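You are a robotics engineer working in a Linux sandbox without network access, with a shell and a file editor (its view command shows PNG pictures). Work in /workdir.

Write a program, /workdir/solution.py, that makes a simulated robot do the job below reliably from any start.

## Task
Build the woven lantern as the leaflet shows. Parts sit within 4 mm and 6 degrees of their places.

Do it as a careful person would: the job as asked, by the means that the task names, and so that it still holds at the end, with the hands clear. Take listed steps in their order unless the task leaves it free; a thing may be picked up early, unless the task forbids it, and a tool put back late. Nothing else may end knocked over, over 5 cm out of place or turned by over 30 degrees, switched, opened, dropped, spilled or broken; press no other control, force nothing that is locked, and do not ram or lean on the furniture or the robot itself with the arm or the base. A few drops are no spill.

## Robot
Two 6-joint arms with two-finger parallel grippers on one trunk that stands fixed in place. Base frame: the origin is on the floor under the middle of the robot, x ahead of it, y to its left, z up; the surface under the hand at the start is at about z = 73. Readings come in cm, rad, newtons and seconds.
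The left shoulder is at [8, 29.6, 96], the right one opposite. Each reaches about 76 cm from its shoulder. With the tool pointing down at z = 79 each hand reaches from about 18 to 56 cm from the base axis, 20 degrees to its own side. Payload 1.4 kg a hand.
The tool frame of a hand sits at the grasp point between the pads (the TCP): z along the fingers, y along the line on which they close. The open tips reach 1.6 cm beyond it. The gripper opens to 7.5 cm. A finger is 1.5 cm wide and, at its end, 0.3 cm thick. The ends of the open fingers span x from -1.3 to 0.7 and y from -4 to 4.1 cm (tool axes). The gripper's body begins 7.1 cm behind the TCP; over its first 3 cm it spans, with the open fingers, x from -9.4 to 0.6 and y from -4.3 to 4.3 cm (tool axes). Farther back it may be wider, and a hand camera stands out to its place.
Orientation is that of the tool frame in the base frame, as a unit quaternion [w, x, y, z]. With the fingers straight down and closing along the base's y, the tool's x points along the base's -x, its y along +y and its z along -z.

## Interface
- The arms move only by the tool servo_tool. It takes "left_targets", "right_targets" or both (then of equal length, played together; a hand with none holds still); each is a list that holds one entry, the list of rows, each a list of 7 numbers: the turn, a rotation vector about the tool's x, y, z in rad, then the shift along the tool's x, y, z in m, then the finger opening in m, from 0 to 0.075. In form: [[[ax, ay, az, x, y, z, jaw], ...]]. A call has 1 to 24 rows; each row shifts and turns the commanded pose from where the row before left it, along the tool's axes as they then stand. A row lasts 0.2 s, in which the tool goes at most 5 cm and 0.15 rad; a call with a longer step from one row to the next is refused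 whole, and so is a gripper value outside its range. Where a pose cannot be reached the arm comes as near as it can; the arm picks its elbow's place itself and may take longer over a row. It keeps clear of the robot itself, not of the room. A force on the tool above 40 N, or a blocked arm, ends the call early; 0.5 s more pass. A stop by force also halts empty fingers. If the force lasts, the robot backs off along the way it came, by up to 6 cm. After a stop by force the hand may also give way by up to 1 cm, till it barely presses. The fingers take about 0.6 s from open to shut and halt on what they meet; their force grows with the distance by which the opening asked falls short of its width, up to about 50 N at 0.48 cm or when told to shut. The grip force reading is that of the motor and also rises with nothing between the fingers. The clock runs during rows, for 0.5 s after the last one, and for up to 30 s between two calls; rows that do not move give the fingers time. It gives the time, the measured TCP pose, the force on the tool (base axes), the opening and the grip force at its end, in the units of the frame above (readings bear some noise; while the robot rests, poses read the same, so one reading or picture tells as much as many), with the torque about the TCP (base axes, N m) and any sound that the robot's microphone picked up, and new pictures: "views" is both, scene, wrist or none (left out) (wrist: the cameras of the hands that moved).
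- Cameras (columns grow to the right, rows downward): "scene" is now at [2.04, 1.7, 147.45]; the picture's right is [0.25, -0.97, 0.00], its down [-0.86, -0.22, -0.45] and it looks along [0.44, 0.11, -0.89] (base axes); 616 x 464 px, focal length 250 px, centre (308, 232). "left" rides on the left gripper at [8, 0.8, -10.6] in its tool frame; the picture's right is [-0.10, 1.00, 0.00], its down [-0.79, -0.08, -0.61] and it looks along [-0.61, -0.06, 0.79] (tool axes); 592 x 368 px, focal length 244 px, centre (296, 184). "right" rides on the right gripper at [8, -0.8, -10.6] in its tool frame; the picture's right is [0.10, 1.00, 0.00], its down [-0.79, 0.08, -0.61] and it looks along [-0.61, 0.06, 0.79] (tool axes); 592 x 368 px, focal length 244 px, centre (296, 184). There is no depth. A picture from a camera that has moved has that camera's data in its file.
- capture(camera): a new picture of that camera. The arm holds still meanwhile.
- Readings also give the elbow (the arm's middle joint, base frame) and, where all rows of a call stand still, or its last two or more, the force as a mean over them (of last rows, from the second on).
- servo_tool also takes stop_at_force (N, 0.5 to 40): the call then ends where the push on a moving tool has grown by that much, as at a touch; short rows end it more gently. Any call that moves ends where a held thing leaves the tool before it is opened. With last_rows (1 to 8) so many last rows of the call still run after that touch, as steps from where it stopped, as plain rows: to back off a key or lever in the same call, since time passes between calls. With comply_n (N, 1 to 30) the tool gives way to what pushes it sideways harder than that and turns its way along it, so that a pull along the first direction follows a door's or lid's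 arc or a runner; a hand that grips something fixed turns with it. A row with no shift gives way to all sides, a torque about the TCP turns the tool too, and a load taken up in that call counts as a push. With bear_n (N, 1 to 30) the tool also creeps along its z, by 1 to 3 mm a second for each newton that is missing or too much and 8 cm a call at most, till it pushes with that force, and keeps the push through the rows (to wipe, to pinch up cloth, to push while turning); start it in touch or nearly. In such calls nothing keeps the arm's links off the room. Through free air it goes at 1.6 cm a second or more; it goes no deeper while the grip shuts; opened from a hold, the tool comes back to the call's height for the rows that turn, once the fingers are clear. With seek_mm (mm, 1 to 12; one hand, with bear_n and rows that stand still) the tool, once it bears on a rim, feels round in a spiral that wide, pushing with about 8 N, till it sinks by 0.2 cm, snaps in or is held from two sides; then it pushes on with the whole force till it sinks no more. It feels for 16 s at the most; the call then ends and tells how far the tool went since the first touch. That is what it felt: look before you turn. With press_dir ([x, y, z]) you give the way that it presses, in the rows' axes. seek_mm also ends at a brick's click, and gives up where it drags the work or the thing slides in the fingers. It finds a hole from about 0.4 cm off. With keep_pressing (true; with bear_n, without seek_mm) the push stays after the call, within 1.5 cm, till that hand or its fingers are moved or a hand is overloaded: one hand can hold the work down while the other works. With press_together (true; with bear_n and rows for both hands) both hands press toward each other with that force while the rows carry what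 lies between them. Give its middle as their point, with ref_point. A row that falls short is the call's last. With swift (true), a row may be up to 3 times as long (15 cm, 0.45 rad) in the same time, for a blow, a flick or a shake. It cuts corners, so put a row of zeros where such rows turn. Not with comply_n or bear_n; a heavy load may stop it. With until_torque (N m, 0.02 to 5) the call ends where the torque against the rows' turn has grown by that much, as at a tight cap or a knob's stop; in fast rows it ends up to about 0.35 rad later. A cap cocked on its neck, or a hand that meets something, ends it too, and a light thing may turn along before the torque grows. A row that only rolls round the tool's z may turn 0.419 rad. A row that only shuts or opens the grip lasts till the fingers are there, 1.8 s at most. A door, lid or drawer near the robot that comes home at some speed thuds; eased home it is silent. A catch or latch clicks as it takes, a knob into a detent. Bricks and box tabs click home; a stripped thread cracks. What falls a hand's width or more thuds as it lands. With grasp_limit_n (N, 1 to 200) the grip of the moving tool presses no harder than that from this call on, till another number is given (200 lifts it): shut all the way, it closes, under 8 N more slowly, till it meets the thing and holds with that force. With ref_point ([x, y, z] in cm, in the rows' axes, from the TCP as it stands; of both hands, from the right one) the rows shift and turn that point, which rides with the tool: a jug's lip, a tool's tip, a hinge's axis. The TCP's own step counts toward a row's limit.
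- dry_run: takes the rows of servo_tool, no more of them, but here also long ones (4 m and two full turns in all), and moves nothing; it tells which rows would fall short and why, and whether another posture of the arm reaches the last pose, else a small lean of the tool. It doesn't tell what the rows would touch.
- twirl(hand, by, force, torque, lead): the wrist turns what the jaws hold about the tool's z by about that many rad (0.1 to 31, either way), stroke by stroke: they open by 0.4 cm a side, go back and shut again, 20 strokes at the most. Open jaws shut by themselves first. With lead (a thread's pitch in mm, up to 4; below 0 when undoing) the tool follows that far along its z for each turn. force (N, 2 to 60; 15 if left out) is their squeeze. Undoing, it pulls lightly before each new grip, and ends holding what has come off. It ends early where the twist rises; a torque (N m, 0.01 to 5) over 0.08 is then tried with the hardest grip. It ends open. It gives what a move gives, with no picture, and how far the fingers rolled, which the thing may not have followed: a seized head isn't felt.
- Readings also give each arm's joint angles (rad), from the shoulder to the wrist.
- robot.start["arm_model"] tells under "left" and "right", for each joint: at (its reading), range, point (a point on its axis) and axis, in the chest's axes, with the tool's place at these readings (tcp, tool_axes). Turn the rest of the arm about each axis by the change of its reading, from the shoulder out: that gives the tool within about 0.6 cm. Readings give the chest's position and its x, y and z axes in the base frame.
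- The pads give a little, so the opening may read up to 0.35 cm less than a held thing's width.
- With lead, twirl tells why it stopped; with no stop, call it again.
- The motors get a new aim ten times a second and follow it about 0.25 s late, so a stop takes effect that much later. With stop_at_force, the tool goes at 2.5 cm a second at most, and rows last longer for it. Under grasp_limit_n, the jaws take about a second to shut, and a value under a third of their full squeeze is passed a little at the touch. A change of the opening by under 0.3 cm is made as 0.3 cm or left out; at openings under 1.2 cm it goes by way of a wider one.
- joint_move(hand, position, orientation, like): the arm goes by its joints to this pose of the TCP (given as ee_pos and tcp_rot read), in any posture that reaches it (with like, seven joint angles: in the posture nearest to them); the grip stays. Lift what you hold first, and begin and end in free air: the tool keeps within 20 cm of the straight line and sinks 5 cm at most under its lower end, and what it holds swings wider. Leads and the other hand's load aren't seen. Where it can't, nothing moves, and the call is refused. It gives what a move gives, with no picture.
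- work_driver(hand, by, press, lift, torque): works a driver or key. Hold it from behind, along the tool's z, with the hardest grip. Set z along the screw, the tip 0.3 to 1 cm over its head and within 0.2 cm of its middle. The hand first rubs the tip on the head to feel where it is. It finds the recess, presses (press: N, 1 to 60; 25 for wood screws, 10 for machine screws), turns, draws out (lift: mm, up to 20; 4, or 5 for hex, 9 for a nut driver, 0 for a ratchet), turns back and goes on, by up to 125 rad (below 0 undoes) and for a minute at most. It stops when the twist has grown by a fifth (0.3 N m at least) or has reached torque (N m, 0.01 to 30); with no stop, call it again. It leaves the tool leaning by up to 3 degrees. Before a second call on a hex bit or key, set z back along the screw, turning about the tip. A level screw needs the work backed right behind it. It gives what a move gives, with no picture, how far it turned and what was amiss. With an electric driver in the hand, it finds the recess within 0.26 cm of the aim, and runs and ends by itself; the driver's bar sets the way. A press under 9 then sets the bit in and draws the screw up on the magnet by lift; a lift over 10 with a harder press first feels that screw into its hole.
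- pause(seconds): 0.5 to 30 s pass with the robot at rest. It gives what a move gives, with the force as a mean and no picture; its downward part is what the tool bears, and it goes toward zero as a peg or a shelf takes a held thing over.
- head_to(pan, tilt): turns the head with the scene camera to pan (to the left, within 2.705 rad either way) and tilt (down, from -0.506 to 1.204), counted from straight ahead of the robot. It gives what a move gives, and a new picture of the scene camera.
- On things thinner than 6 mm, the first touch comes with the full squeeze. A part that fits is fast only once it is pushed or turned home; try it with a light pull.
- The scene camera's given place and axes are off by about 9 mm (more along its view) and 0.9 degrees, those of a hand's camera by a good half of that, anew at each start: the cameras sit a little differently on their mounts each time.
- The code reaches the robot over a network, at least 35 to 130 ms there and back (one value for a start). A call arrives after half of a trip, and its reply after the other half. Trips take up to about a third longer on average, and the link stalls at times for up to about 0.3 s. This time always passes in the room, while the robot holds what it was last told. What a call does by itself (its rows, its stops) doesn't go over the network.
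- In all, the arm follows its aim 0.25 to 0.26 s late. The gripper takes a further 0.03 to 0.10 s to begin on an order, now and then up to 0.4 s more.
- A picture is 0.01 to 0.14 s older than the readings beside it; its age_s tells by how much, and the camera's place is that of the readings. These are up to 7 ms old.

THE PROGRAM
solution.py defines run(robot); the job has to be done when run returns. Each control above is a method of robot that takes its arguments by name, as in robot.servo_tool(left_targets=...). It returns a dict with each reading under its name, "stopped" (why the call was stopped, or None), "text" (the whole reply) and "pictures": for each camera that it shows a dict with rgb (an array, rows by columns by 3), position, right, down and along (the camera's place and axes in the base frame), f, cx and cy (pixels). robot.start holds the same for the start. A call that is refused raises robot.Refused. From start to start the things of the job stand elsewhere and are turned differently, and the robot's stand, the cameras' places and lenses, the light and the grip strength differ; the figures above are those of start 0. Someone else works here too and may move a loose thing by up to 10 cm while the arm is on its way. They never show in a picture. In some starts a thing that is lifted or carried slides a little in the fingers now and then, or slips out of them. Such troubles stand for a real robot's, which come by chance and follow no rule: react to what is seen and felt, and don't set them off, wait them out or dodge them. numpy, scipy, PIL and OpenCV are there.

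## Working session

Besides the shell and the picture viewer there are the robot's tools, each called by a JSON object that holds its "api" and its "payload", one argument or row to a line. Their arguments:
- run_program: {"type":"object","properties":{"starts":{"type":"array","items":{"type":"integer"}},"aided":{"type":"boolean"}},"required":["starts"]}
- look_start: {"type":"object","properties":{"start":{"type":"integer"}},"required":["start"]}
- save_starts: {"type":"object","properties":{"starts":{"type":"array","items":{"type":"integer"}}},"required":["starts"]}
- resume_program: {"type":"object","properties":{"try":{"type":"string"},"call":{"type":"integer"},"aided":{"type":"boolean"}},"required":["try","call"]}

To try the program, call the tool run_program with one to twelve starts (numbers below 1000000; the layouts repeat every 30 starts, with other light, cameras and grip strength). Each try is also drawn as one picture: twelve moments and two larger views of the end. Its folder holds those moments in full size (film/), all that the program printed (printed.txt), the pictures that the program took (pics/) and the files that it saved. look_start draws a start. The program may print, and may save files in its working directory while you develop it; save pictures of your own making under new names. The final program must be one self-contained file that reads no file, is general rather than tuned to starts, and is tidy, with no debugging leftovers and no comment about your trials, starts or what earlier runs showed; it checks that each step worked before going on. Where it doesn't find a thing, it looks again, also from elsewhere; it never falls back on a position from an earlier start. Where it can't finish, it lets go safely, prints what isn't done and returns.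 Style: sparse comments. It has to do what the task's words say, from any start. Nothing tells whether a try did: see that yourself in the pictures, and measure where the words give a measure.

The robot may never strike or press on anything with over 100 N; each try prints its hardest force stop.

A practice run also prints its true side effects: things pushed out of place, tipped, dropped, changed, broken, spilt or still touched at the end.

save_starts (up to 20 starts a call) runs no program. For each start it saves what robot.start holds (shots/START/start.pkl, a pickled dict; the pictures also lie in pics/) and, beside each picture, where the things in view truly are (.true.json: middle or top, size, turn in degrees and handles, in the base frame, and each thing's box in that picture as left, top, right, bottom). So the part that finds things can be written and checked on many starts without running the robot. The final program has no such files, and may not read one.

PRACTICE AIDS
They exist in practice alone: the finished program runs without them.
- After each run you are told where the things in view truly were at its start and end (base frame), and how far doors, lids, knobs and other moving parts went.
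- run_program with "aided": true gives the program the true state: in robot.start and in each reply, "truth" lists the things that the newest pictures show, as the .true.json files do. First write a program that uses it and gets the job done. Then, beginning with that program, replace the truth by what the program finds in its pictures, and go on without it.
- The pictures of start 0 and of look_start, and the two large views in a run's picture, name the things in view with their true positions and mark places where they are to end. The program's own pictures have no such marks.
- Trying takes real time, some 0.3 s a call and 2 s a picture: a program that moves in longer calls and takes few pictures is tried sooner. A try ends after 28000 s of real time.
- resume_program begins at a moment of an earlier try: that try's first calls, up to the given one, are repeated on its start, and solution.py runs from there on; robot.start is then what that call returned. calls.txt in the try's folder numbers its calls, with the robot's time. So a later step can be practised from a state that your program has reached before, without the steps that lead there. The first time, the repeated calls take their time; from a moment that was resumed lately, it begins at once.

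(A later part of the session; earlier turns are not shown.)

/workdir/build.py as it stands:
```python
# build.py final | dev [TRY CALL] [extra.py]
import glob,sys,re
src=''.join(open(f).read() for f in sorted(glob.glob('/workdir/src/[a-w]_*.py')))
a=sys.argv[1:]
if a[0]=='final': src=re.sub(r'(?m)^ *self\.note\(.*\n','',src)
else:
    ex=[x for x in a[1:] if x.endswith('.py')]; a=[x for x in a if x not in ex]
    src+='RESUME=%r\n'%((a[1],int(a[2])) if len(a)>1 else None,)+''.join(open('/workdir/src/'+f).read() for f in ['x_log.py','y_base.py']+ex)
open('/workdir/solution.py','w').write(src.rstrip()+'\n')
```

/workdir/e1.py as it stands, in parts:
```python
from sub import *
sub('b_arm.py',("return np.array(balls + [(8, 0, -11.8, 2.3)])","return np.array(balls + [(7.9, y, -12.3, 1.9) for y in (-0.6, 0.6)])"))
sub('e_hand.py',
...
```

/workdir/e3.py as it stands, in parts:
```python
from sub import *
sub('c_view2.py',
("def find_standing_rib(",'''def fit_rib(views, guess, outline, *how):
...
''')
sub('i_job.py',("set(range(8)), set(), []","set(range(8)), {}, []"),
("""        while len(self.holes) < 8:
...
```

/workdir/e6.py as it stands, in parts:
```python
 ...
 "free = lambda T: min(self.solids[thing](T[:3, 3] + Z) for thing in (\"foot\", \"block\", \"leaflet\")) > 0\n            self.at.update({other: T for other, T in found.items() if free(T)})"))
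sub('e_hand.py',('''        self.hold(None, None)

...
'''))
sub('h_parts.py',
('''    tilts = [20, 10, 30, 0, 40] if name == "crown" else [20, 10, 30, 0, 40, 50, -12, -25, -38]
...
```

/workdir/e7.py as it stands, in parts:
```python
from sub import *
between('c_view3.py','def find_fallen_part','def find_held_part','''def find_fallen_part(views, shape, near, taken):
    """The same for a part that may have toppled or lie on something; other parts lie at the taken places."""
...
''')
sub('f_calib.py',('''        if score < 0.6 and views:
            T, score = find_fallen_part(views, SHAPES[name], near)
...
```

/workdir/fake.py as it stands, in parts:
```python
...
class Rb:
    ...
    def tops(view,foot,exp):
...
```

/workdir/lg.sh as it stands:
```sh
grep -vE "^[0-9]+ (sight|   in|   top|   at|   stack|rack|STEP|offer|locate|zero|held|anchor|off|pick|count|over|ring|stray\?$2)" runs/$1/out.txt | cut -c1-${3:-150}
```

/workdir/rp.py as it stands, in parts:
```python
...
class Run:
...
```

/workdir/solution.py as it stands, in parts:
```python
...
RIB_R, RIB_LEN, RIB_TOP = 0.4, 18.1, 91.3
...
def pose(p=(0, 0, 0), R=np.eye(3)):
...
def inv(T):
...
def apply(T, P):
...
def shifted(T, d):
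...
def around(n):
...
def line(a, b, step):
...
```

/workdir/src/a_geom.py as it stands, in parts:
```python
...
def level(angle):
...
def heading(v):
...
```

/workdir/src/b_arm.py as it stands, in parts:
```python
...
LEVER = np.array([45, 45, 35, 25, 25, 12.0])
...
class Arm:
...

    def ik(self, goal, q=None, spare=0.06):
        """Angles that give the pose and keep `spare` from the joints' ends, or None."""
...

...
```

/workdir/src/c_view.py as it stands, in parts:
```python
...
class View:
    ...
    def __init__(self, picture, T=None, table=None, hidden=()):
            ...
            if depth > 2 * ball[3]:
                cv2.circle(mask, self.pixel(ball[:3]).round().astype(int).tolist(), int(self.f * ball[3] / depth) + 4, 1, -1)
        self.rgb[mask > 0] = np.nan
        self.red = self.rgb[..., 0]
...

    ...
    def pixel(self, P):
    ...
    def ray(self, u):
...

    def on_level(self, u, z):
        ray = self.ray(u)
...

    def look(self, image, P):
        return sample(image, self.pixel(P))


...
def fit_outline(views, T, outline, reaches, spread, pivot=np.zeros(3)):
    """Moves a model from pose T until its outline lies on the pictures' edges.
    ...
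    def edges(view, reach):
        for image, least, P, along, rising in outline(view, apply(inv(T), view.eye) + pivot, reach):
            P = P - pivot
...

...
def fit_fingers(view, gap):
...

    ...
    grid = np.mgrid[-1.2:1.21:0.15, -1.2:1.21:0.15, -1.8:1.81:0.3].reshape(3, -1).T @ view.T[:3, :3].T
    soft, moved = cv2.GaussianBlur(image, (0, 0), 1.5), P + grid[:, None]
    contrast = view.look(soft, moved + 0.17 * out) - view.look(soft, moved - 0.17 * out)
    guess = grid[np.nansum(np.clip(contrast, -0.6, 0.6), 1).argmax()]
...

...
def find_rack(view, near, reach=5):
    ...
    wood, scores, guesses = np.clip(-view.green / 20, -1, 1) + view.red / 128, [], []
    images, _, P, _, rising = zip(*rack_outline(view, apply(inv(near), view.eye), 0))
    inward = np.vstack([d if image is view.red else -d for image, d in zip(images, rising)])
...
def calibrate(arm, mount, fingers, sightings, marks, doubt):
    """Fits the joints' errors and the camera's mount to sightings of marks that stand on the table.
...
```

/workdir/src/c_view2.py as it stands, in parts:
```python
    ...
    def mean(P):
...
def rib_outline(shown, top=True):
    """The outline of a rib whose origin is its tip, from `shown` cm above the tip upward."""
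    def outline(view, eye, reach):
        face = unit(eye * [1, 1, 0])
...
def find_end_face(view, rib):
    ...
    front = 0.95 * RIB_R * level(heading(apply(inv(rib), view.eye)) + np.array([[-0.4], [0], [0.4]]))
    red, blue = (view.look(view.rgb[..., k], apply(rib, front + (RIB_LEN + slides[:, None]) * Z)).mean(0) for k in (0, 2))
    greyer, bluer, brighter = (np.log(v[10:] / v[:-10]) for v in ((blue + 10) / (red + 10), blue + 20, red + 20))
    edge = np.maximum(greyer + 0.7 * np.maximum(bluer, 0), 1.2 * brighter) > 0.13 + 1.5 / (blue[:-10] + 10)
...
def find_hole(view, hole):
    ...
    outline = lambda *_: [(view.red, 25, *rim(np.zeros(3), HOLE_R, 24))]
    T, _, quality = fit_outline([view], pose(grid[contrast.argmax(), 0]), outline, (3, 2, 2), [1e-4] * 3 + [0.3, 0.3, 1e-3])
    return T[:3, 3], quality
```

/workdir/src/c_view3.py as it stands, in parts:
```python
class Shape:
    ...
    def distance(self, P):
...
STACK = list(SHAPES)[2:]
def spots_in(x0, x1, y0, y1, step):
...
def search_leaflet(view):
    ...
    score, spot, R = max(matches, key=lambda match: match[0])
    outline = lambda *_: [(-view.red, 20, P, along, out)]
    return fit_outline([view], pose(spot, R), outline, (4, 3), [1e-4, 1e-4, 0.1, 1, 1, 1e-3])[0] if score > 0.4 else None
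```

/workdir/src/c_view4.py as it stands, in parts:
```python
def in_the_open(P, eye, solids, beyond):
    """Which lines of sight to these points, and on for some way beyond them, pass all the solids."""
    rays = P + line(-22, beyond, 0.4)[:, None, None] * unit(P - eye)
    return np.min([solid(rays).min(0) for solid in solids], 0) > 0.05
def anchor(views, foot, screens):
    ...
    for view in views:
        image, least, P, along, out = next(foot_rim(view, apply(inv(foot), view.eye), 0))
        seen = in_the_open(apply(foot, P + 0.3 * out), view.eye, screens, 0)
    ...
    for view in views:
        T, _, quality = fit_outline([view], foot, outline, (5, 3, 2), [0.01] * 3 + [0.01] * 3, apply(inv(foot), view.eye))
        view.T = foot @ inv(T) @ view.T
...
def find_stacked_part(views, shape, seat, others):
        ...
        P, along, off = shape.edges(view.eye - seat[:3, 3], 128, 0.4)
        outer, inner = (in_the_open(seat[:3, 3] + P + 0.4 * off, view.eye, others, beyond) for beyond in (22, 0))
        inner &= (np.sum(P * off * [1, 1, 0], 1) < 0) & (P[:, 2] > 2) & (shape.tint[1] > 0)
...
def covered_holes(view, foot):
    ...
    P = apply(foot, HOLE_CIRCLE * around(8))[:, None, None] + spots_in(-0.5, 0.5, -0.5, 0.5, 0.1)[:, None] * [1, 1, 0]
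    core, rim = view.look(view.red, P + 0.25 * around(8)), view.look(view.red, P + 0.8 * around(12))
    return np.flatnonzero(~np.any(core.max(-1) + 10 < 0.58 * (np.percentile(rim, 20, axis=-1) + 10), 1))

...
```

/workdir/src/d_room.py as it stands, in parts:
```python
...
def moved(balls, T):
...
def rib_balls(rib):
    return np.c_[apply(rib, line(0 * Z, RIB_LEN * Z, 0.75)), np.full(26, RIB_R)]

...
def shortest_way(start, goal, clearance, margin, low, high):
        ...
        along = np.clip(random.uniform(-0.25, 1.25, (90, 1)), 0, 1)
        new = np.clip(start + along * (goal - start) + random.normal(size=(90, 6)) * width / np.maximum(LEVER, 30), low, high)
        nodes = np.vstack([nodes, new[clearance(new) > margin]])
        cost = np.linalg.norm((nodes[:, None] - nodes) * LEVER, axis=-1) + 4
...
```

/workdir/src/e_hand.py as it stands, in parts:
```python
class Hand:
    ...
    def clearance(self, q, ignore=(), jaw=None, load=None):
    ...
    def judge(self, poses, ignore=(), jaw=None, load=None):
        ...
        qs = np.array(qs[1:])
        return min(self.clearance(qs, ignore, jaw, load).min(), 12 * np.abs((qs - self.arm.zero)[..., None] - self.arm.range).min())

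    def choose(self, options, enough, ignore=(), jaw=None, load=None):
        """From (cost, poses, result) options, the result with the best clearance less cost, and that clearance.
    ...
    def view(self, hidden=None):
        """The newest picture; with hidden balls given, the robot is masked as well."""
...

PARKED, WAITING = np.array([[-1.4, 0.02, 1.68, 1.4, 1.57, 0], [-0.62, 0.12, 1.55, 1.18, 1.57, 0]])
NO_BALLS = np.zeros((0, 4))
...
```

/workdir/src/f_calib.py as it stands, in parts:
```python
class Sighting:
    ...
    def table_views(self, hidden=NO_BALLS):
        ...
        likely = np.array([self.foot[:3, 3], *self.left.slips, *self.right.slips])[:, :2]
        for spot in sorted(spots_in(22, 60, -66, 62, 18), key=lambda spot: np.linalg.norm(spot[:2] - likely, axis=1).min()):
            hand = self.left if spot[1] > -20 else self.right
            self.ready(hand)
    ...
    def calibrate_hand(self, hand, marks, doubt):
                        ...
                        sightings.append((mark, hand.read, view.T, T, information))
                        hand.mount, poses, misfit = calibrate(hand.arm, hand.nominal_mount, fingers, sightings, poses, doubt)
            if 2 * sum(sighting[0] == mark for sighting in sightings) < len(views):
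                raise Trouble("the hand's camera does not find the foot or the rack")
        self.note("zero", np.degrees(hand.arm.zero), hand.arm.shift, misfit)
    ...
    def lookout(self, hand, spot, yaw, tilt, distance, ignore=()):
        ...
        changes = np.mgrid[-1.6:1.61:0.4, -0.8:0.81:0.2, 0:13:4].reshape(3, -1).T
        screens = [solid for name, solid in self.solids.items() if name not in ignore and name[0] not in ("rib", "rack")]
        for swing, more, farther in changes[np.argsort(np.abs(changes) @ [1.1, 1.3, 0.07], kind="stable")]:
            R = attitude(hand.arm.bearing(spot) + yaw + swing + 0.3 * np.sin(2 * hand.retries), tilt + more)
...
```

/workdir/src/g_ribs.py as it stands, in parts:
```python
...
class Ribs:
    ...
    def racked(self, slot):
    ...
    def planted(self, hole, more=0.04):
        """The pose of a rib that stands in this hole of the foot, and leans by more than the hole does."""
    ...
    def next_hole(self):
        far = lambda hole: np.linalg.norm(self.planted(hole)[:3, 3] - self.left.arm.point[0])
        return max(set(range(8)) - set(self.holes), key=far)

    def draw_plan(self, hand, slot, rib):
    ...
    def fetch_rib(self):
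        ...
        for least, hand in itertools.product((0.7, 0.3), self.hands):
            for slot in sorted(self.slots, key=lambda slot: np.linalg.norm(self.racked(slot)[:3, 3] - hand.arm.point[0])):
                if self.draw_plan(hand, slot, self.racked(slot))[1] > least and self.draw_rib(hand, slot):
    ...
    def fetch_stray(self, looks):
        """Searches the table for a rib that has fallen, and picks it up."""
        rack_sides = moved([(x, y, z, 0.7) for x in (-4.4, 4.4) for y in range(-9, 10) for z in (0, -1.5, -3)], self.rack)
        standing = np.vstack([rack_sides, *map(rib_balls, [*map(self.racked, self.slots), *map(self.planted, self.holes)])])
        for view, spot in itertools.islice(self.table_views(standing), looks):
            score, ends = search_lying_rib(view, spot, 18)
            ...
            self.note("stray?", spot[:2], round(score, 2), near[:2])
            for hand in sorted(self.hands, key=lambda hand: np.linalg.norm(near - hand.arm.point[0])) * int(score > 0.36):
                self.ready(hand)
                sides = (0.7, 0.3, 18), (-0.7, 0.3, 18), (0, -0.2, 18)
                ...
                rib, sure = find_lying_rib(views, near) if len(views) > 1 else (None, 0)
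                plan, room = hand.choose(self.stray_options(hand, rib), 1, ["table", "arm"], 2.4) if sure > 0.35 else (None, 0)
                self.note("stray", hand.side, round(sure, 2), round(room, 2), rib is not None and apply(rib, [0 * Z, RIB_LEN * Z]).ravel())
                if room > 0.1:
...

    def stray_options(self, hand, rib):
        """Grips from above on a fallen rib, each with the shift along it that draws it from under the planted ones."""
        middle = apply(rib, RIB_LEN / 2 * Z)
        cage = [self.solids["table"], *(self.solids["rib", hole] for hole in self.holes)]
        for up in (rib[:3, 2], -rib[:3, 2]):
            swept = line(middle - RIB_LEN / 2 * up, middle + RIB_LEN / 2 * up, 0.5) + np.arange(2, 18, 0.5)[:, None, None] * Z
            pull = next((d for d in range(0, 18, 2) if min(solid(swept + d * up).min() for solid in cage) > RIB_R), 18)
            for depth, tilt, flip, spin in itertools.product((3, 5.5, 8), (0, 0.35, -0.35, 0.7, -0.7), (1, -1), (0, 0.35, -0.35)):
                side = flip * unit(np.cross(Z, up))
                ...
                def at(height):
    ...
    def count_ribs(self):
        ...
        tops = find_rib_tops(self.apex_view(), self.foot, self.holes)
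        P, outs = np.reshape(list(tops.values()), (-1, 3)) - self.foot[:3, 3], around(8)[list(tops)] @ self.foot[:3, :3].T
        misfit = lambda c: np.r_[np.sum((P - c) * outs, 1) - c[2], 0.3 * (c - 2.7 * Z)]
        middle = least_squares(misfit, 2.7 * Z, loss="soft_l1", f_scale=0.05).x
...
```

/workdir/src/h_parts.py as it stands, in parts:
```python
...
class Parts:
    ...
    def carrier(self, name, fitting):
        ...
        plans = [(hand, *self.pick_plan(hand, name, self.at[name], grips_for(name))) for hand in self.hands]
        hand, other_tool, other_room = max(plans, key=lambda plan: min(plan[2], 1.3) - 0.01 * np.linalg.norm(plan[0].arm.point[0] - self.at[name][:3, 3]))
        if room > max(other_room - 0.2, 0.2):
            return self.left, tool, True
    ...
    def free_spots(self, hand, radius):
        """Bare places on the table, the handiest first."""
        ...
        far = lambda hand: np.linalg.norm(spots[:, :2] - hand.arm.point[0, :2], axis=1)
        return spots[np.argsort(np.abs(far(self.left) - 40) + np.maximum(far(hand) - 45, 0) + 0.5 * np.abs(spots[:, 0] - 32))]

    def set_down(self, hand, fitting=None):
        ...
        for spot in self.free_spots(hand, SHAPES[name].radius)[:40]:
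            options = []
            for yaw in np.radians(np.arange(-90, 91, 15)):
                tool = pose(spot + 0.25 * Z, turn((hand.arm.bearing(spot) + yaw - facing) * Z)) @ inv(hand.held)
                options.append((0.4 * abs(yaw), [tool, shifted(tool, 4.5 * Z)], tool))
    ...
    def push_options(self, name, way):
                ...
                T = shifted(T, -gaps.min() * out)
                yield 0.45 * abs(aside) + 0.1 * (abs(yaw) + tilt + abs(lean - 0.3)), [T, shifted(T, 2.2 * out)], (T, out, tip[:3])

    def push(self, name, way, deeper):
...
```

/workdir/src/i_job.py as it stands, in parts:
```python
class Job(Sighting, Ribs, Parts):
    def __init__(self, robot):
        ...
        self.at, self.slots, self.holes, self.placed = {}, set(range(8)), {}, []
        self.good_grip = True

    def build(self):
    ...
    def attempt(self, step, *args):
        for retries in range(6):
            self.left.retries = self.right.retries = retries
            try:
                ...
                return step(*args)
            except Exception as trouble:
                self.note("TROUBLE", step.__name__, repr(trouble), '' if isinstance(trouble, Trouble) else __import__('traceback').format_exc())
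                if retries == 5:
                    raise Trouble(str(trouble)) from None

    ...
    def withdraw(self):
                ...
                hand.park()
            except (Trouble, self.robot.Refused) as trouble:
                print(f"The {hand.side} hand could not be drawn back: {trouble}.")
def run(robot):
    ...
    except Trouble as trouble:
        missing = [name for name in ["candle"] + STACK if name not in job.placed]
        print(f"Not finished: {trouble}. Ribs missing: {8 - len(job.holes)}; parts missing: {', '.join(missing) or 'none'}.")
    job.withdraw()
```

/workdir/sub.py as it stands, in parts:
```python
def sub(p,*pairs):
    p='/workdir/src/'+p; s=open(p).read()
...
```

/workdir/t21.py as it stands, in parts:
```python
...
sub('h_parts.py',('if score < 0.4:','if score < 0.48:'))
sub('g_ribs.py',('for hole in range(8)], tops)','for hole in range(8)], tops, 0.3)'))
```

```bash
cd /workdir && cp -r src old/src_040 && cat > q.py <<'E'
from sub import *
sub('c_view.py',
("""                cv2.circle(mask, self.pixel(ball[:3]).round().astype(int).tolist(), int(self.f * ball[3] / depth) + 4, 1, -1)
""","""                middle = self.pixel(ball[:3]).round().astype(int).tolist()
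                cv2.circle(mask, middle, int(self.f * ball[3] / depth) + 4, 1, -1)
"""),
("soft, moved = cv2.GaussianBlur(image, (0, 0), 1.5), P + grid[:, None]","soft, tried = cv2.GaussianBlur(image, (0, 0), 1.5), P + grid[:, None]"),
("view.look(soft, moved + 0.17 * out) - view.look(soft, moved - 0.17 * out)","view.look(soft, tried + 0.17 * out) - view.look(soft, tried - 0.17 * out)"),
)
sub('c_view2.py',
("""    red, blue = (view.look(view.rgb[..., k], apply(rib, front + (RIB_LEN + slides[:, None]) * Z)).mean(0) for k in (0, 2))
""","""    red, _, blue = view.look(view.rgb, apply(rib, front + (RIB_LEN + slides[:, None]) * Z)).mean(0).T
"""),
("""    T, _, quality = fit_outline([view], pose(grid[contrast.argmax(), 0]), outline, (3, 2, 2), [1e-4] * 3 + [0.3, 0.3, 1e-3])
""","""    guess = pose(grid[contrast.argmax(), 0])
    T, _, quality = fit_outline([view], guess, outline, (3, 2, 2), [1e-4] * 3 + [0.3, 0.3, 1e-3])
"""))
sub('c_view4.py',
("def in_the_open(P, eye, solids, beyond):","def in_the_open(P, eye, solids, past):"),
("line(-22, beyond, 0.4)","line(-22, past, 0.4)"),
("others, beyond) for beyond in (22, 0))","others, past) for past in (22, 0))"),
("[0.01] * 3 + [0.01] * 3, apply","[0.01] * 6, apply"),
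("core, rim = view.look","core, edge = view.look"),("np.percentile(rim, 20","np.percentile(edge, 20"),
)
sub('c_view3.py',
("""    outline = lambda *_: [(-view.red, 20, P, along, out)]
    return fit_outline([view], pose(spot, R), outline, (4, 3), [1e-4, 1e-4, 0.1, 1, 1, 1e-3])[0] if score > 0.4 else None
""","""    if score <= 0.4:
        return None
    outline = lambda *_: [(-view.red, 20, P, along, out)]
    return fit_outline([view], pose(spot, R), outline, (4, 3), [1e-4, 1e-4, 0.1, 1, 1, 1e-3])[0]
"""))
sub('d_room.py',
("""        new = np.clip(start + along * (goal - start) + random.normal(size=(90, 6)) * width / np.maximum(LEVER, 30), low, high)
""","""        scatter = random.normal(size=(90, 6)) * width / np.maximum(LEVER, 30)
        new = np.clip(start + along * (goal - start) + scatter, low, high)
"""),
("np.c_[apply(rib, line(0 * Z, RIB_LEN * Z, 0.75)), np.full(26, RIB_R)]","moved([(0, 0, z, RIB_R) for z in line(0, RIB_LEN, 0.75)], rib)"),
)
s=open('src/e_hand.py').read(); i=s.index('PARKED, WAITING = '); consts=s[i:]
open('src/e_hand.py','w').write(consts+s[:i])
sub('e_hand.py',
("""        return min(self.clearance(qs, ignore, jaw, load).min(), 12 * np.abs((qs - self.arm.zero)[..., None] - self.arm.range).min())
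""","""        from_ends = np.abs((qs - self.arm.zero)[..., None] - self.arm.range)
        return min(self.clearance(qs, ignore, jaw, load).min(), 12 * from_ends.min())
"""))
sub('f_calib.py',
("""        for spot in sorted(spots_in(22, 60, -66, 62, 18), key=lambda spot: np.linalg.norm(spot[:2] - likely, axis=1).min()):
""","""        spots = spots_in(22, 60, -66, 62, 18)
        for spot in sorted(spots, key=lambda spot: np.linalg.norm(spot[:2] - likely, axis=1).min()):
"""),
("""                        hand.mount, poses, misfit = calibrate(hand.arm, hand.nominal_mount, fingers, sightings, poses, doubt)
""","""                        fit = calibrate(hand.arm, hand.nominal_mount, fingers, sightings, poses, doubt)
                        hand.mount, poses, misfit = fit
"""),
("""        screens = [solid for name, solid in self.solids.items() if name not in ignore and name[0] not in ("rib", "rack")]
""","""        screens = [solid for name, solid in self.solids.items() if isinstance(name, str) and name not in ignore]
"""))
sub('b_arm.py',
("""    def ik(self, goal""","""    def distance(self, T):
        return np.linalg.norm(T[:3, 3] - self.point[0])

    def ik(self, goal"""))
sub('g_ribs.py',
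("""        far = lambda hole: np.linalg.norm(self.planted(hole)[:3, 3] - self.left.arm.point[0])
        return max(set(range(8)) - set(self.holes), key=far)
""","""        return max(set(range(8)) - set(self.holes), key=lambda hole: self.left.arm.distance(self.planted(hole)))
"""),
("key=lambda slot: np.linalg.norm(self.racked(slot)[:3, 3] - hand.arm.point[0]))","key=lambda slot: hand.arm.distance(self.racked(slot)))"),
("""        rack_sides = moved([(x, y, z, 0.7) for x in (-4.4, 4.4) for y in range(-9, 10) for z in (0, -1.5, -3)], self.rack)
        standing = np.vstack([rack_sides, *map(rib_balls, [*map(self.racked, self.slots), *map(self.planted, self.holes)])])
""","""        rack_sides = [(x, y, z, 0.7) for x in (-4.4, 4.4) for y in range(-9, 10) for z in (0, -1.5, -3)]
        ribs = [*map(self.racked, self.slots), *map(self.planted, self.holes)]
        standing = np.vstack([moved(rack_sides, self.rack), *map(rib_balls, ribs)])
"""),
("""            for hand in sorted(self.hands, key=lambda hand: np.linalg.norm(near - hand.arm.point[0])) * int(score > 0.36):
""","""            if score <= 0.36:
                continue
            for hand in sorted(self.hands, key=lambda hand: hand.arm.distance(pose(near))):
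"""),
("""                plan, room = hand.choose(self.stray_options(hand, rib), 1, ["table", "arm"], 2.4) if sure > 0.35 else (None, 0)
""","""                plan, room = hand.choose(self.stray_options(rib) if sure > 0.35 else [], 1, ["table", "arm"], 2.4)
"""),
("def stray_options(self, hand, rib):","def stray_options(self, rib):"),
("""        middle = apply(rib, RIB_LEN / 2 * Z)
        cage""","""        middle, heights = apply(rib, RIB_LEN / 2 * Z), np.arange(2, 18, 0.5)[:, None, None] * Z
        ways = list(itertools.product((3, 5.5, 8), (0, 0.35, -0.35, 0.7, -0.7), (1, -1), (0, 0.35, -0.35)))
        cage"""),
("0.5) + np.arange(2, 18, 0.5)[:, None, None] * Z\n            pull","0.5) + heights\n            pull"),
("for depth, tilt, flip, spin in itertools.product((3, 5.5, 8), (0, 0.35, -0.35, 0.7, -0.7), (1, -1), (0, 0.35, -0.35)):","for depth, tilt, flip, spin in ways:"),
("""        P, outs = np.reshape(list(tops.values()), (-1, 3)) - self.foot[:3, 3], around(8)[list(tops)] @ self.foot[:3, :3].T
""","""        P = np.reshape(list(tops.values()), (-1, 3)) - self.foot[:3, 3]
        outs = around(8)[list(tops)] @ self.foot[:3, :3].T
"""),
)
sub('h_parts.py',
("""        hand, other_tool, other_room = max(plans, key=lambda plan: min(plan[2], 1.3) - 0.01 * np.linalg.norm(plan[0].arm.point[0] - self.at[name][:3, 3]))
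""","""        merit = lambda plan: min(plan[2], 1.3) - 0.01 * plan[0].arm.distance(self.at[name])
        hand, other_tool, other_room = max(plans, key=merit)
"""),
("""        return spots[np.argsort(np.abs(far(self.left) - 40) + np.maximum(far(hand) - 45, 0) + 0.5 * np.abs(spots[:, 0] - 32))]
""","""        cost = np.abs(far(self.left) - 40) + np.maximum(far(hand) - 45, 0) + 0.5 * np.abs(spots[:, 0] - 32)
        return spots[np.argsort(cost)]
"""),
("""        options = []
        for spot, yaw, lean in itertools.product(self.free_spots(hand, 6)[:40:5], np.arange(0, 6.2, 0.8), (1.5, 1, 0.5, 0)):
""","""        spots, options = self.free_spots(hand, 6)[:40:5], []
        for spot, yaw, lean in itertools.product(spots, np.arange(0, 6.2, 0.8), (1.5, 1, 0.5, 0)):
"""),
("""                yield 0.45 * abs(aside) + 0.1 * (abs(yaw) + tilt + abs(lean - 0.3)), [T, shifted(T, 2.2 * out)], (T, out, tip[:3])
""","""                cost = 0.45 * abs(aside) + 0.1 * (abs(yaw) + tilt + abs(lean - 0.3))
                yield cost, [T, shifted(T, 2.2 * out)], (T, out, tip[:3])
"""),
)
sub('i_job.py',
("        self.good_grip = True\n","        self.good_grip, self.troubles = True, 0\n"),
("""        for retries in range(6):
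""","""        for retries in itertools.count():
"""),
("""                if retries == 5:
""","""                self.troubles += 1
                if retries == 5 or self.troubles > 30:
"""),
("except (Trouble, self.robot.Refused) as trouble:","except Exception as trouble:"),
("""        missing = [name for name in ["candle"] + STACK if name not in job.placed]
        print(f"Not finished: {trouble}. Ribs missing: {8 - len(job.holes)}; parts missing: {', '.join(missing) or 'none'}.")
""","""        missing = ", ".join(name for name in ["candle"] + STACK if name not in job.placed) or "none"
        print(f"Not finished: {trouble}. Ribs missing: {8 - len(job.holes)}; parts missing: {missing}.")
"""),
)
E
python3 q.py && python3 build.py final && awk 'length>120{print FNR": "length": "substr($0,1,70)}' solution.py; python3 - <<'E'
import ast,re
s=open('/workdir/solution.py').read(); t=ast.parse(s)
names=set()
for n in ast.walk(t):
    if isinstance(n,(ast.FunctionDef,ast.ClassDef)): names.add(n.name)
for n in t.body:
    if isinstance(n,ast.Assign):
        for x in ast.walk(n.targets[0]):
            if isinstance(x,ast.Name): names.add(x.id)
print('unused:',[n for n in names if len(re.findall(r'\b'+n+r'\b',s))<2])
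# unused locals / args
for f in ast.walk(t):
    if isinstance(f,ast.FunctionDef):
        st={x.id for x in ast.walk(f) if isinstance(x,ast.Name) and isinstance(x.ctx,ast.Store)}|{a.arg for a in f.args.args}
        ld={x.id for x in ast.walk(f) if isinstance(x,ast.Name) and isinstance(x.ctx,ast.Load)}
        u=st-ld-{'_','self'}
        if u: print(f.name,u)
print(len(s.split('\n')))
E
timeout 500 bash fakeall.sh 10 9; cat /tmp/all.txt | cut -c1-200 | tail
```

```text
unused: ['on_level', 'run']
foot_rim {'reach'}
rack_outline {'reach'}
outline {'reach'}
outline {'reach'}
1998
9 H5 tight0.5 H2 tight0.3 9.0 V(12/32/37,-79/32/37) 7.2 ferry-r-stri(24,-25) 4.8 3.4 1.2 S1.8 S1.7 S1.8 S1.9 S1.9 S1.9 S1.9 S1.8 0.2 108s
10 H3 tight0.4 9.0 V(20/32/37,-71/32/37) 7.2 5.2 3.2 1.2 S1.9 S1.9 S1.9 S1.9 S1.9 S2.0 S1.9 S1.9 ferry-r-crow(30,-1) 0.2 97s
```

```bash
cd /workdir && cat > q.py <<'E'
from sub import *
between('c_view.py',"    def on_level","    def look","")
for f in ('c_view.py','c_view2.py','c_view3.py'):
    s=open('src/'+f).read().replace('view, eye, reach)','view, eye)'); open('src/'+f,'w').write(s)
sub('c_view.py',("view.eye) + pivot, reach)","view.eye) + pivot)"),("apply(inv(near), view.eye), 0))","apply(inv(near), view.eye)))"))
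sub('c_view4.py',("apply(inv(foot), view.eye), 0))","apply(inv(foot), view.eye)))"))
E
python3 q.py && python3 build.py final && grep -n "\.ray(\|def ray\|eye, reach\|on_level" solution.py; python3 build.py dev
```

```text
231:    def ray(self, u):
```

```bash
cd /workdir && cat > q.py <<'E'
from sub import *
between('c_view.py',"    def ray(","    def look","")
E
python3 q.py && python3 build.py dev && python3 -c "import solution" && echo ok
```

```text
ok
```

{"api": "run_program", "payload": {
  "starts": [130,137],
  "aided": true
}}

```text
start 130: the program ran to its end; ended at 1160 s after 549 calls; force stops 0; side effects: none; picture: runs/041_start130/film.png
truly, at the start (base frame, cm): drilled lantern foot middle [44.6, 13.1, 74.5], turned 1.0 degrees; battery candle middle [55.7, -4.7, 76.3], turned 58.0 degrees; cane rib middle [40.5, -1.7, 82.5], turned 90.0 degrees; cane rib middle [40.5, -5.9, 82.5], turned 90.0 degrees; cane rib middle [40.5, -10.1, 82.5], turned 90.0 degrees; cane rib middle [40.5, -14.3, 82.5], turned 90.0 degrees; cane rib middle [45.5, -1.7, 82.5], turned 90.0 degrees; cane rib middle [45.5, -5.9, 82.5], turned 90.0 degrees; cane rib middle [45.5, -10.1, 82.5], turned 90.0 degrees; cane rib middle [45.5, -14.3, 82.5], turned 90.0 degrees; black lantern band middle [26.4, 54.3, 74.5], turned -71.0 degrees; wide openwork band middle [43.2, 33.8, 74.5], turned -60.0 degrees; striped lantern band middle [25.6, -16.0, 74.5], turned 174.0 degrees; narrow openwork band middle [50.6, 55.6, 74.5], turned 1.0 degrees; red lantern band middle [23.2, 35.5, 74.5], turned 10.0 degrees; black lantern crown middle [59.1, -20.4, 74.3], turned -13.0 degrees
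truly, at the end (base frame, cm): drilled lantern foot middle [44.7, 13.1, 74.5], turned 1.0 degrees; battery candle middle [44.7, 13.1, 78.5], turned 81.0 degrees; cane rib middle [48.0, 10.0, 82.5], turned 125.0 degrees; cane rib middle [49.2, 13.1, 82.5], turned 100.0 degrees; cane rib middle [44.8, 8.5, 82.5], turned 83.0 degrees; cane rib middle [41.4, 16.3, 82.5], turned -78.0 degrees; cane rib middle [44.7, 17.7, 82.5], turned 12.0 degrees; black lantern band middle [44.7, 13.0, 76.6], turned -146.0 degrees; wide openwork band middle [44.6, 12.9, 79.5], turned -89.0 degrees; striped lantern band middle [44.8, 13.0, 82.4], turned -145.0 degrees; narrow openwork band middle [44.8, 13.0, 85.3], turned -54.0 degrees; red lantern band middle [44.7, 13.2, 88.2], turned -76.0 degrees; black lantern crown middle [44.5, 13.0, 91.0], turned 58.0 degrees; cream inner hoop middle [26.8, -59.5, 73.7], turned -90.0 degrees; black outer hoop middle [46.2, -51.5, 73.7], turned -90.0 degrees
The lantern is built.

start 137: the program ran to its end; ended at 1071 s after 539 calls; force stops 0; side effects: none; picture: runs/041_start137/film.png
truly, at the start (base frame, cm): drilled lantern foot middle [42.9, 15.1, 74.5], turned -93.0 degrees; battery candle middle [24.1, 17.0, 76.3], turned 152.0 degrees; cane rib middle [40.5, -1.7, 82.5], turned 90.0 degrees; cane rib middle [40.5, -5.9, 82.5], turned 90.0 degrees; cane rib middle [40.5, -10.1, 82.5], turned 90.0 degrees; cane rib middle [40.5, -14.3, 82.5], turned 90.0 degrees; cane rib middle [45.5, -1.7, 82.5], turned 90.0 degrees; cane rib middle [45.5, -5.9, 82.5], turned 90.0 degrees; cane rib middle [45.5, -10.1, 82.5], turned 90.0 degrees; cane rib middle [45.5, -14.3, 82.5], turned 90.0 degrees; black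 lantern band middle [26.6, 53.8, 74.5], turned -90.0 degrees; wide openwork band middle [43.1, 42.3, 74.5], turned -173.0 degrees; striped lantern band middle [55.6, -22.8, 74.5], turned -101.0 degrees; narrow openwork band middle [60.3, 51.0, 74.5], turned 63.0 degrees; red lantern band middle [25.0, 37.2, 74.5], turned -59.0 degrees; black lantern crown middle [23.8, 6.2, 74.3], turned 64.0 degrees
truly, at the end (base frame, cm): drilled lantern foot middle [42.9, 15.0, 74.5], turned -93.0 degrees; battery candle middle [43.0, 15.1, 78.5], turned -169.0 degrees; cane rib middle [45.9, 11.5, 82.5], turned 130.0 degrees; cane rib middle [42.6, 10.5, 82.5], turned 114.0 degrees; cane rib middle [43.3, 19.6, 82.5], turned 91.0 degrees; black lantern band middle [42.9, 14.9, 76.6], turned -162.0 degrees; wide openwork band middle [42.9, 15.0, 79.5], turned 145.0 degrees; striped lantern band middle [43.1, 15.0, 82.4], turned 20.0 degrees; narrow openwork band middle [43.0, 15.1, 85.3], turned 16.0 degrees; red lantern band middle [43.0, 15.1, 88.2], turned -139.0 degrees; black lantern crown middle [42.9, 15.1, 91.0], turned 137.0 degrees; cream inner hoop middle [26.8, -59.5, 73.7], turned -90.0 degrees; black outer hoop middle [46.2, -51.5, 73.7], turned -90.0 degrees
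The lantern is built.
```

```bash
cd /workdir; for r in 041_start130 041_start137; do echo == $r; bash lg.sh $r; done; python3 tf.py 041_start130 041_start137 | cut -c1-300; cat tr2.py
```

```text
== 041_start130
9 bearings [45.11 13.81 75.  ] [43.5  -7.55 76.45] [0.71 0.61 0.  ] ['wide openwork band', 'narrow openwork band', 'crown', 'striped band', 'black ban
29 candle [ 0.03 -0.03  0.15] 0.77
330 slide black band 9.2
348 slide wide openwork band 7.4
362 slide striped band 5.6
372 push striped band [ 0.13 -0.99] 0.15 0.96
387 slide narrow openwork band 3.6
397 TROUBLE add_ring Trouble('the red band is not under the hand') 
402 survey {'crown': array([ 58.8, -20. ]), 'red band': array([24. , 43.2])}
404 foot [-0.01  0.03 -0.16  0.09  0.16 -0.1 ] 0.32272727272727275
413 slide red band 1.2
420 straighten 0 -1 0.0 1.91
430 straighten 1 -1 0.0 1.9
439 straighten 2 -1 0.0 1.22
448 straighten 4 1 0.0 1.79
457 straighten 6 1 0.0 1.89
467 straighten 0 -1 0.3 1.96
480 straighten 1 -1 0.3 1.95
489 straighten 4 1 0.3 1.74
500 straighten 1 -1 0.6 1.9
522 set down right crown [30. -1. 73.]
538 slide crown 0.2
== 041_start137
10 bearings [43.15 14.84 75.  ] [43.01 -8.48 76.45] [-0.85  1.64  0.  ] ['candle', 'wide openwork band', 'narrow openwork band', 'crown', 'red band', 
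31 candle [-0.14  0.06  0.02] 0.64
314 slide black band 9.6
327 slide wide openwork band 7.8
345 set down right striped band [ 27. -10.  73.]
360 slide striped band 5.4
376 slide narrow openwork band 3.6
384 push narrow openwork band [ 0.87 -0.48] 0.15 1.02
401 slide red band 1.8
410 straighten 0 1 0.0 2.03
423 straighten 1 -1 0.0 2.07
434 straighten 2 1 0.0 1.87
444 straighten 3 -1 0.0 1.91
456 straighten 4 1 0.0 1.73
469 straighten 7 1 0.0 1.88
483 straighten 0 -1 0.0 1.79
494 straighten 4 1 0.3 1.75
506 straighten 5 1 0.0 1.73
527 slide crown 0.2
041_start130
  23 foot [44.7 13.1  0.1  0. ] ['23    in -0.49 -0.52 [-0.04  0.01  0.  ] 0.1']
  26 left force [-4.5, 2.1, 9.5] ['26    in -1.24 -1.1 [-0.08  0.03  0.  ] 9.5']
041_start137
  65 foot [42.9 15.1 -9.4  0. ] ['65    top [-0.2   0.03 -0.04]']
  87 foot [42.9 15.1 -9.3  0. ] ['87    in -1.3 -1.33 [-0.07  0.05 -0.01] -0.2']
  157 foot [42.9 15.  -9.3  0. ] ['157    top [-0.17  0.24 -0.05]']
from rp import *
R=Run(sys.argv[1]); last={}
for i,r in enumerate(R.L):
    T=r.get('truth') or []
    for t in T:
        if 'foot' in t['name']: foot=np.array(t['centre']); yaw=np.radians(t['yaw'])
    out=[]
    for t in T:
        d=np.array(t['centre'])-foot
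        if 'rib' in t['name'] and 4<np.hypot(*d[:2])<5.5 and abs(d[2]-8)<0.3:
            a=heading(d)-yaw; k=int(np.round(a/(np.pi/4)))%8; o=level(yaw+k*np.pi/4)
            e=np.round([d@o-4.84,d@np.cross(Z,o)],2)
            if k not in last or np.abs(e-last[k]).max()>0.02: out.append('%d:%s'%(k,e)); last[k]=e
    if out: print(i,foot[:2],' '.join(out),[l[:40] for l in R.lines if l.startswith('%d '%i)][:1])
```

View /workdir/runs/041_start130/film.png

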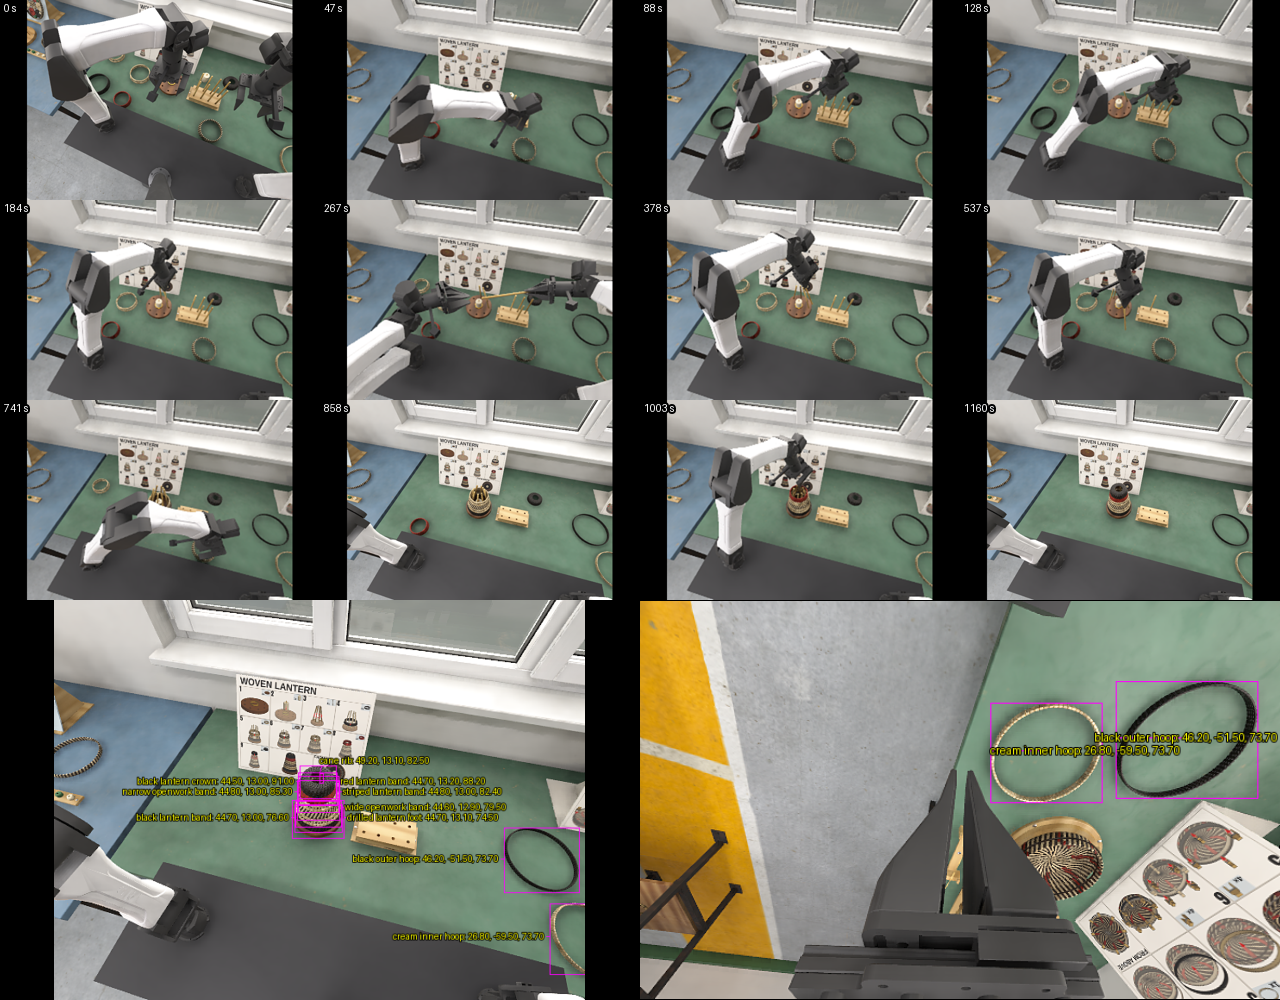

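```bash
cd /workdir && cat > fin.py <<'E'
# final errors of aided runs
from rp import *
for name in sys.argv[1:]:
    R=Run(name); ribs={}; parts={}
    for i,r in enumerate(R.L):
        T=r.get('truth') or []
        for t in T:
            if 'foot' in t['name']: foot=np.array(t['centre']); yaw=np.radians(t['yaw'])
        for t in T:
            d=np.array(t['centre'])-foot
            if 'rib' in t['name'] and 4<np.hypot(*d[:2])<5.5 and abs(d[2]-8)<0.3:
                a=heading(d)-yaw; k=int(np.round(a/(np.pi/4)))%8; o=level(yaw+k*np.pi/4)
                ribs[k]=(i,d@o-4.84,d@np.cross(Z,o))
            elif np.hypot(*d[:2])<2 and 'foot' not in t['name']: parts[t['name'][:9]]=(np.hypot(*d[:2]),d[2],t['tilt'])
    print(name,'ribs',' '.join('%.2f/%+.2f=%.2f(%d)'%(r,s,np.hypot(r,s),i) for k,(i,r,s) in sorted(ribs.items())))
    print('    ',' '.join('%s %.2f z%.2f t%.0f;'%(k,*v) for k,v in parts.items()))
E
python3 fin.py 041_start130 041_start137 040_start149 040_start151 037_start113 036_start104; grep count runs/041_start130/out.txt | tail -5;  grep count runs/041_start137/out.txt | tail -3
```

```text
041_start130 ribs -0.34/-0.08=0.35(549) -0.24/+0.27=0.36(549) -0.24/-0.08=0.25(549) -0.24/-0.01=0.24(549) -0.24/-0.08=0.25(549) -0.31/+0.06=0.32(549) -0.24/+0.02=0.24(549) -0.31/+0.06=0.32(549)
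     battery c 0.00 z4.00 t0; black lan 0.22 z16.50 t0; wide open 0.22 z5.00 t0; striped l 0.14 z7.90 t0; narrow op 0.14 z10.80 t0; red lante 0.10 z13.70 t0;
041_start137 ribs -0.33/-0.06=0.34(539) -0.23/-0.11=0.26(539) -0.33/-0.16=0.36(539) -0.23/-0.11=0.26(539) -0.23/-0.16=0.28(539) -0.31/-0.05=0.31(539) -0.33/-0.06=0.34(539) -0.38/+0.02=0.38(539)
     battery c 0.14 z4.00 t0; black lan 0.10 z16.50 t0; wide open 0.00 z5.00 t0; striped l 0.20 z7.90 t0; narrow op 0.14 z10.80 t0; red lante 0.14 z13.70 t0;
040_start149 ribs -0.22/-0.09=0.24(562) -0.31/-0.11=0.33(562) -0.28/-0.17=0.33(562) -0.30/-0.21=0.37(556) -0.29/-0.03=0.30(562) -0.32/-0.01=0.32(562) -0.24/+0.19=0.31(562) -0.23/+0.10=0.25(562)
     battery c 0.00 z4.00 t0; black lan 0.22 z16.50 t0; wide open 0.10 z5.00 t0; striped l 0.20 z7.90 t0; narrow op 0.14 z10.80 t0; red lante 0.10 z13.70 t0;
040_start151 ribs -0.25/-0.06=0.26(496) -0.29/-0.03=0.29(496) -0.25/-0.06=0.26(496) -0.38/-0.08=0.38(496) -0.25/-0.06=0.26(496) -0.29/-0.03=0.29(496) -0.23/+0.04=0.23(496) -0.29/-0.03=0.29(496)
     battery c 0.10 z4.00 t0; black lan 0.10 z16.50 t0; wide open 0.10 z5.00 t0; striped l 0.20 z7.90 t0; narrow op 0.14 z10.80 t0; red lante 0.20 z13.70 t0;
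037_start113 ribs -0.24/-0.22=0.33(668) -0.31/-0.03=0.31(668) -0.24/-0.12=0.27(668) -0.23/+0.03=0.23(668) -0.32/+0.18=0.37(668) -0.24/-0.11=0.26(668) -0.32/+0.09=0.33(668) -0.31/-0.03=0.31(668)
     battery c 0.10 z4.00 t0; black lan 0.00 z16.50 t0; wide open 0.10 z5.00 t0; striped l 0.22 z7.90 t0; narrow op 0.28 z10.80 t0; red lante 0.14 z13.70 t0;
036_start104 ribs -0.30/+0.21=0.37(649) -0.21/+0.23=0.31(649) -0.23/-0.10=0.25(649) -0.21/+0.23=0.31(649) -0.24/-0.20=0.31(649) -0.31/-0.11=0.33(649) -0.33/-0.09=0.34(649) -0.36/+0.10=0.37(649)
     battery c 0.10 z4.00 t0; black lan 0.22 z16.50 t0; wide open 0.10 z5.00 t0; striped l 0.22 z7.90 t0; narrow op 0.10 z10.80 t0; red lante 0.00 z13.70 t0;
322 count [0, 1, 2, 3, 4, 5, 6, 7] [-0.7  -0.65 -0.2  -0.    0.25  0.02  0.71  0.  ]
420 count [0, 1, 2, 3, 4, 5, 6, 7] [-0.83 -0.75 -0.25 -0.03  0.3   0.04  0.76 -0.02]
467 count [0, 1, 2, 3, 4, 5, 6, 7] [-0.57 -0.76 -0.21 -0.02  0.32  0.11  0.04 -0.01]
500 count [0, 1, 2, 3, 4, 5, 6, 7] [-0.21 -0.72 -0.23 -0.03 -0.12  0.17  0.1  -0.03]
514 count [0, 1, 2, 3, 4, 5, 6, 7] [-0.24  0.35 -0.28 -0.01 -0.08  0.18  0.16 -0.01]
410 count [0, 1, 2, 3, 4, 5, 6, 7] [ 0.43 -0.36  0.31 -0.69  0.37  0.24 -0.14  0.78]
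483 count [0, 1, 2, 3, 4, 5, 6, 7] [-0.76 -0.1  -0.26 -0.06  0.31  0.38 -0.25 -0.08]
520 count [0, 1, 2, 3, 4, 5, 6, 7] [-0.34 -0.09 -0.31  0.01  0.05  0.11 -0.13 -0.12]
```

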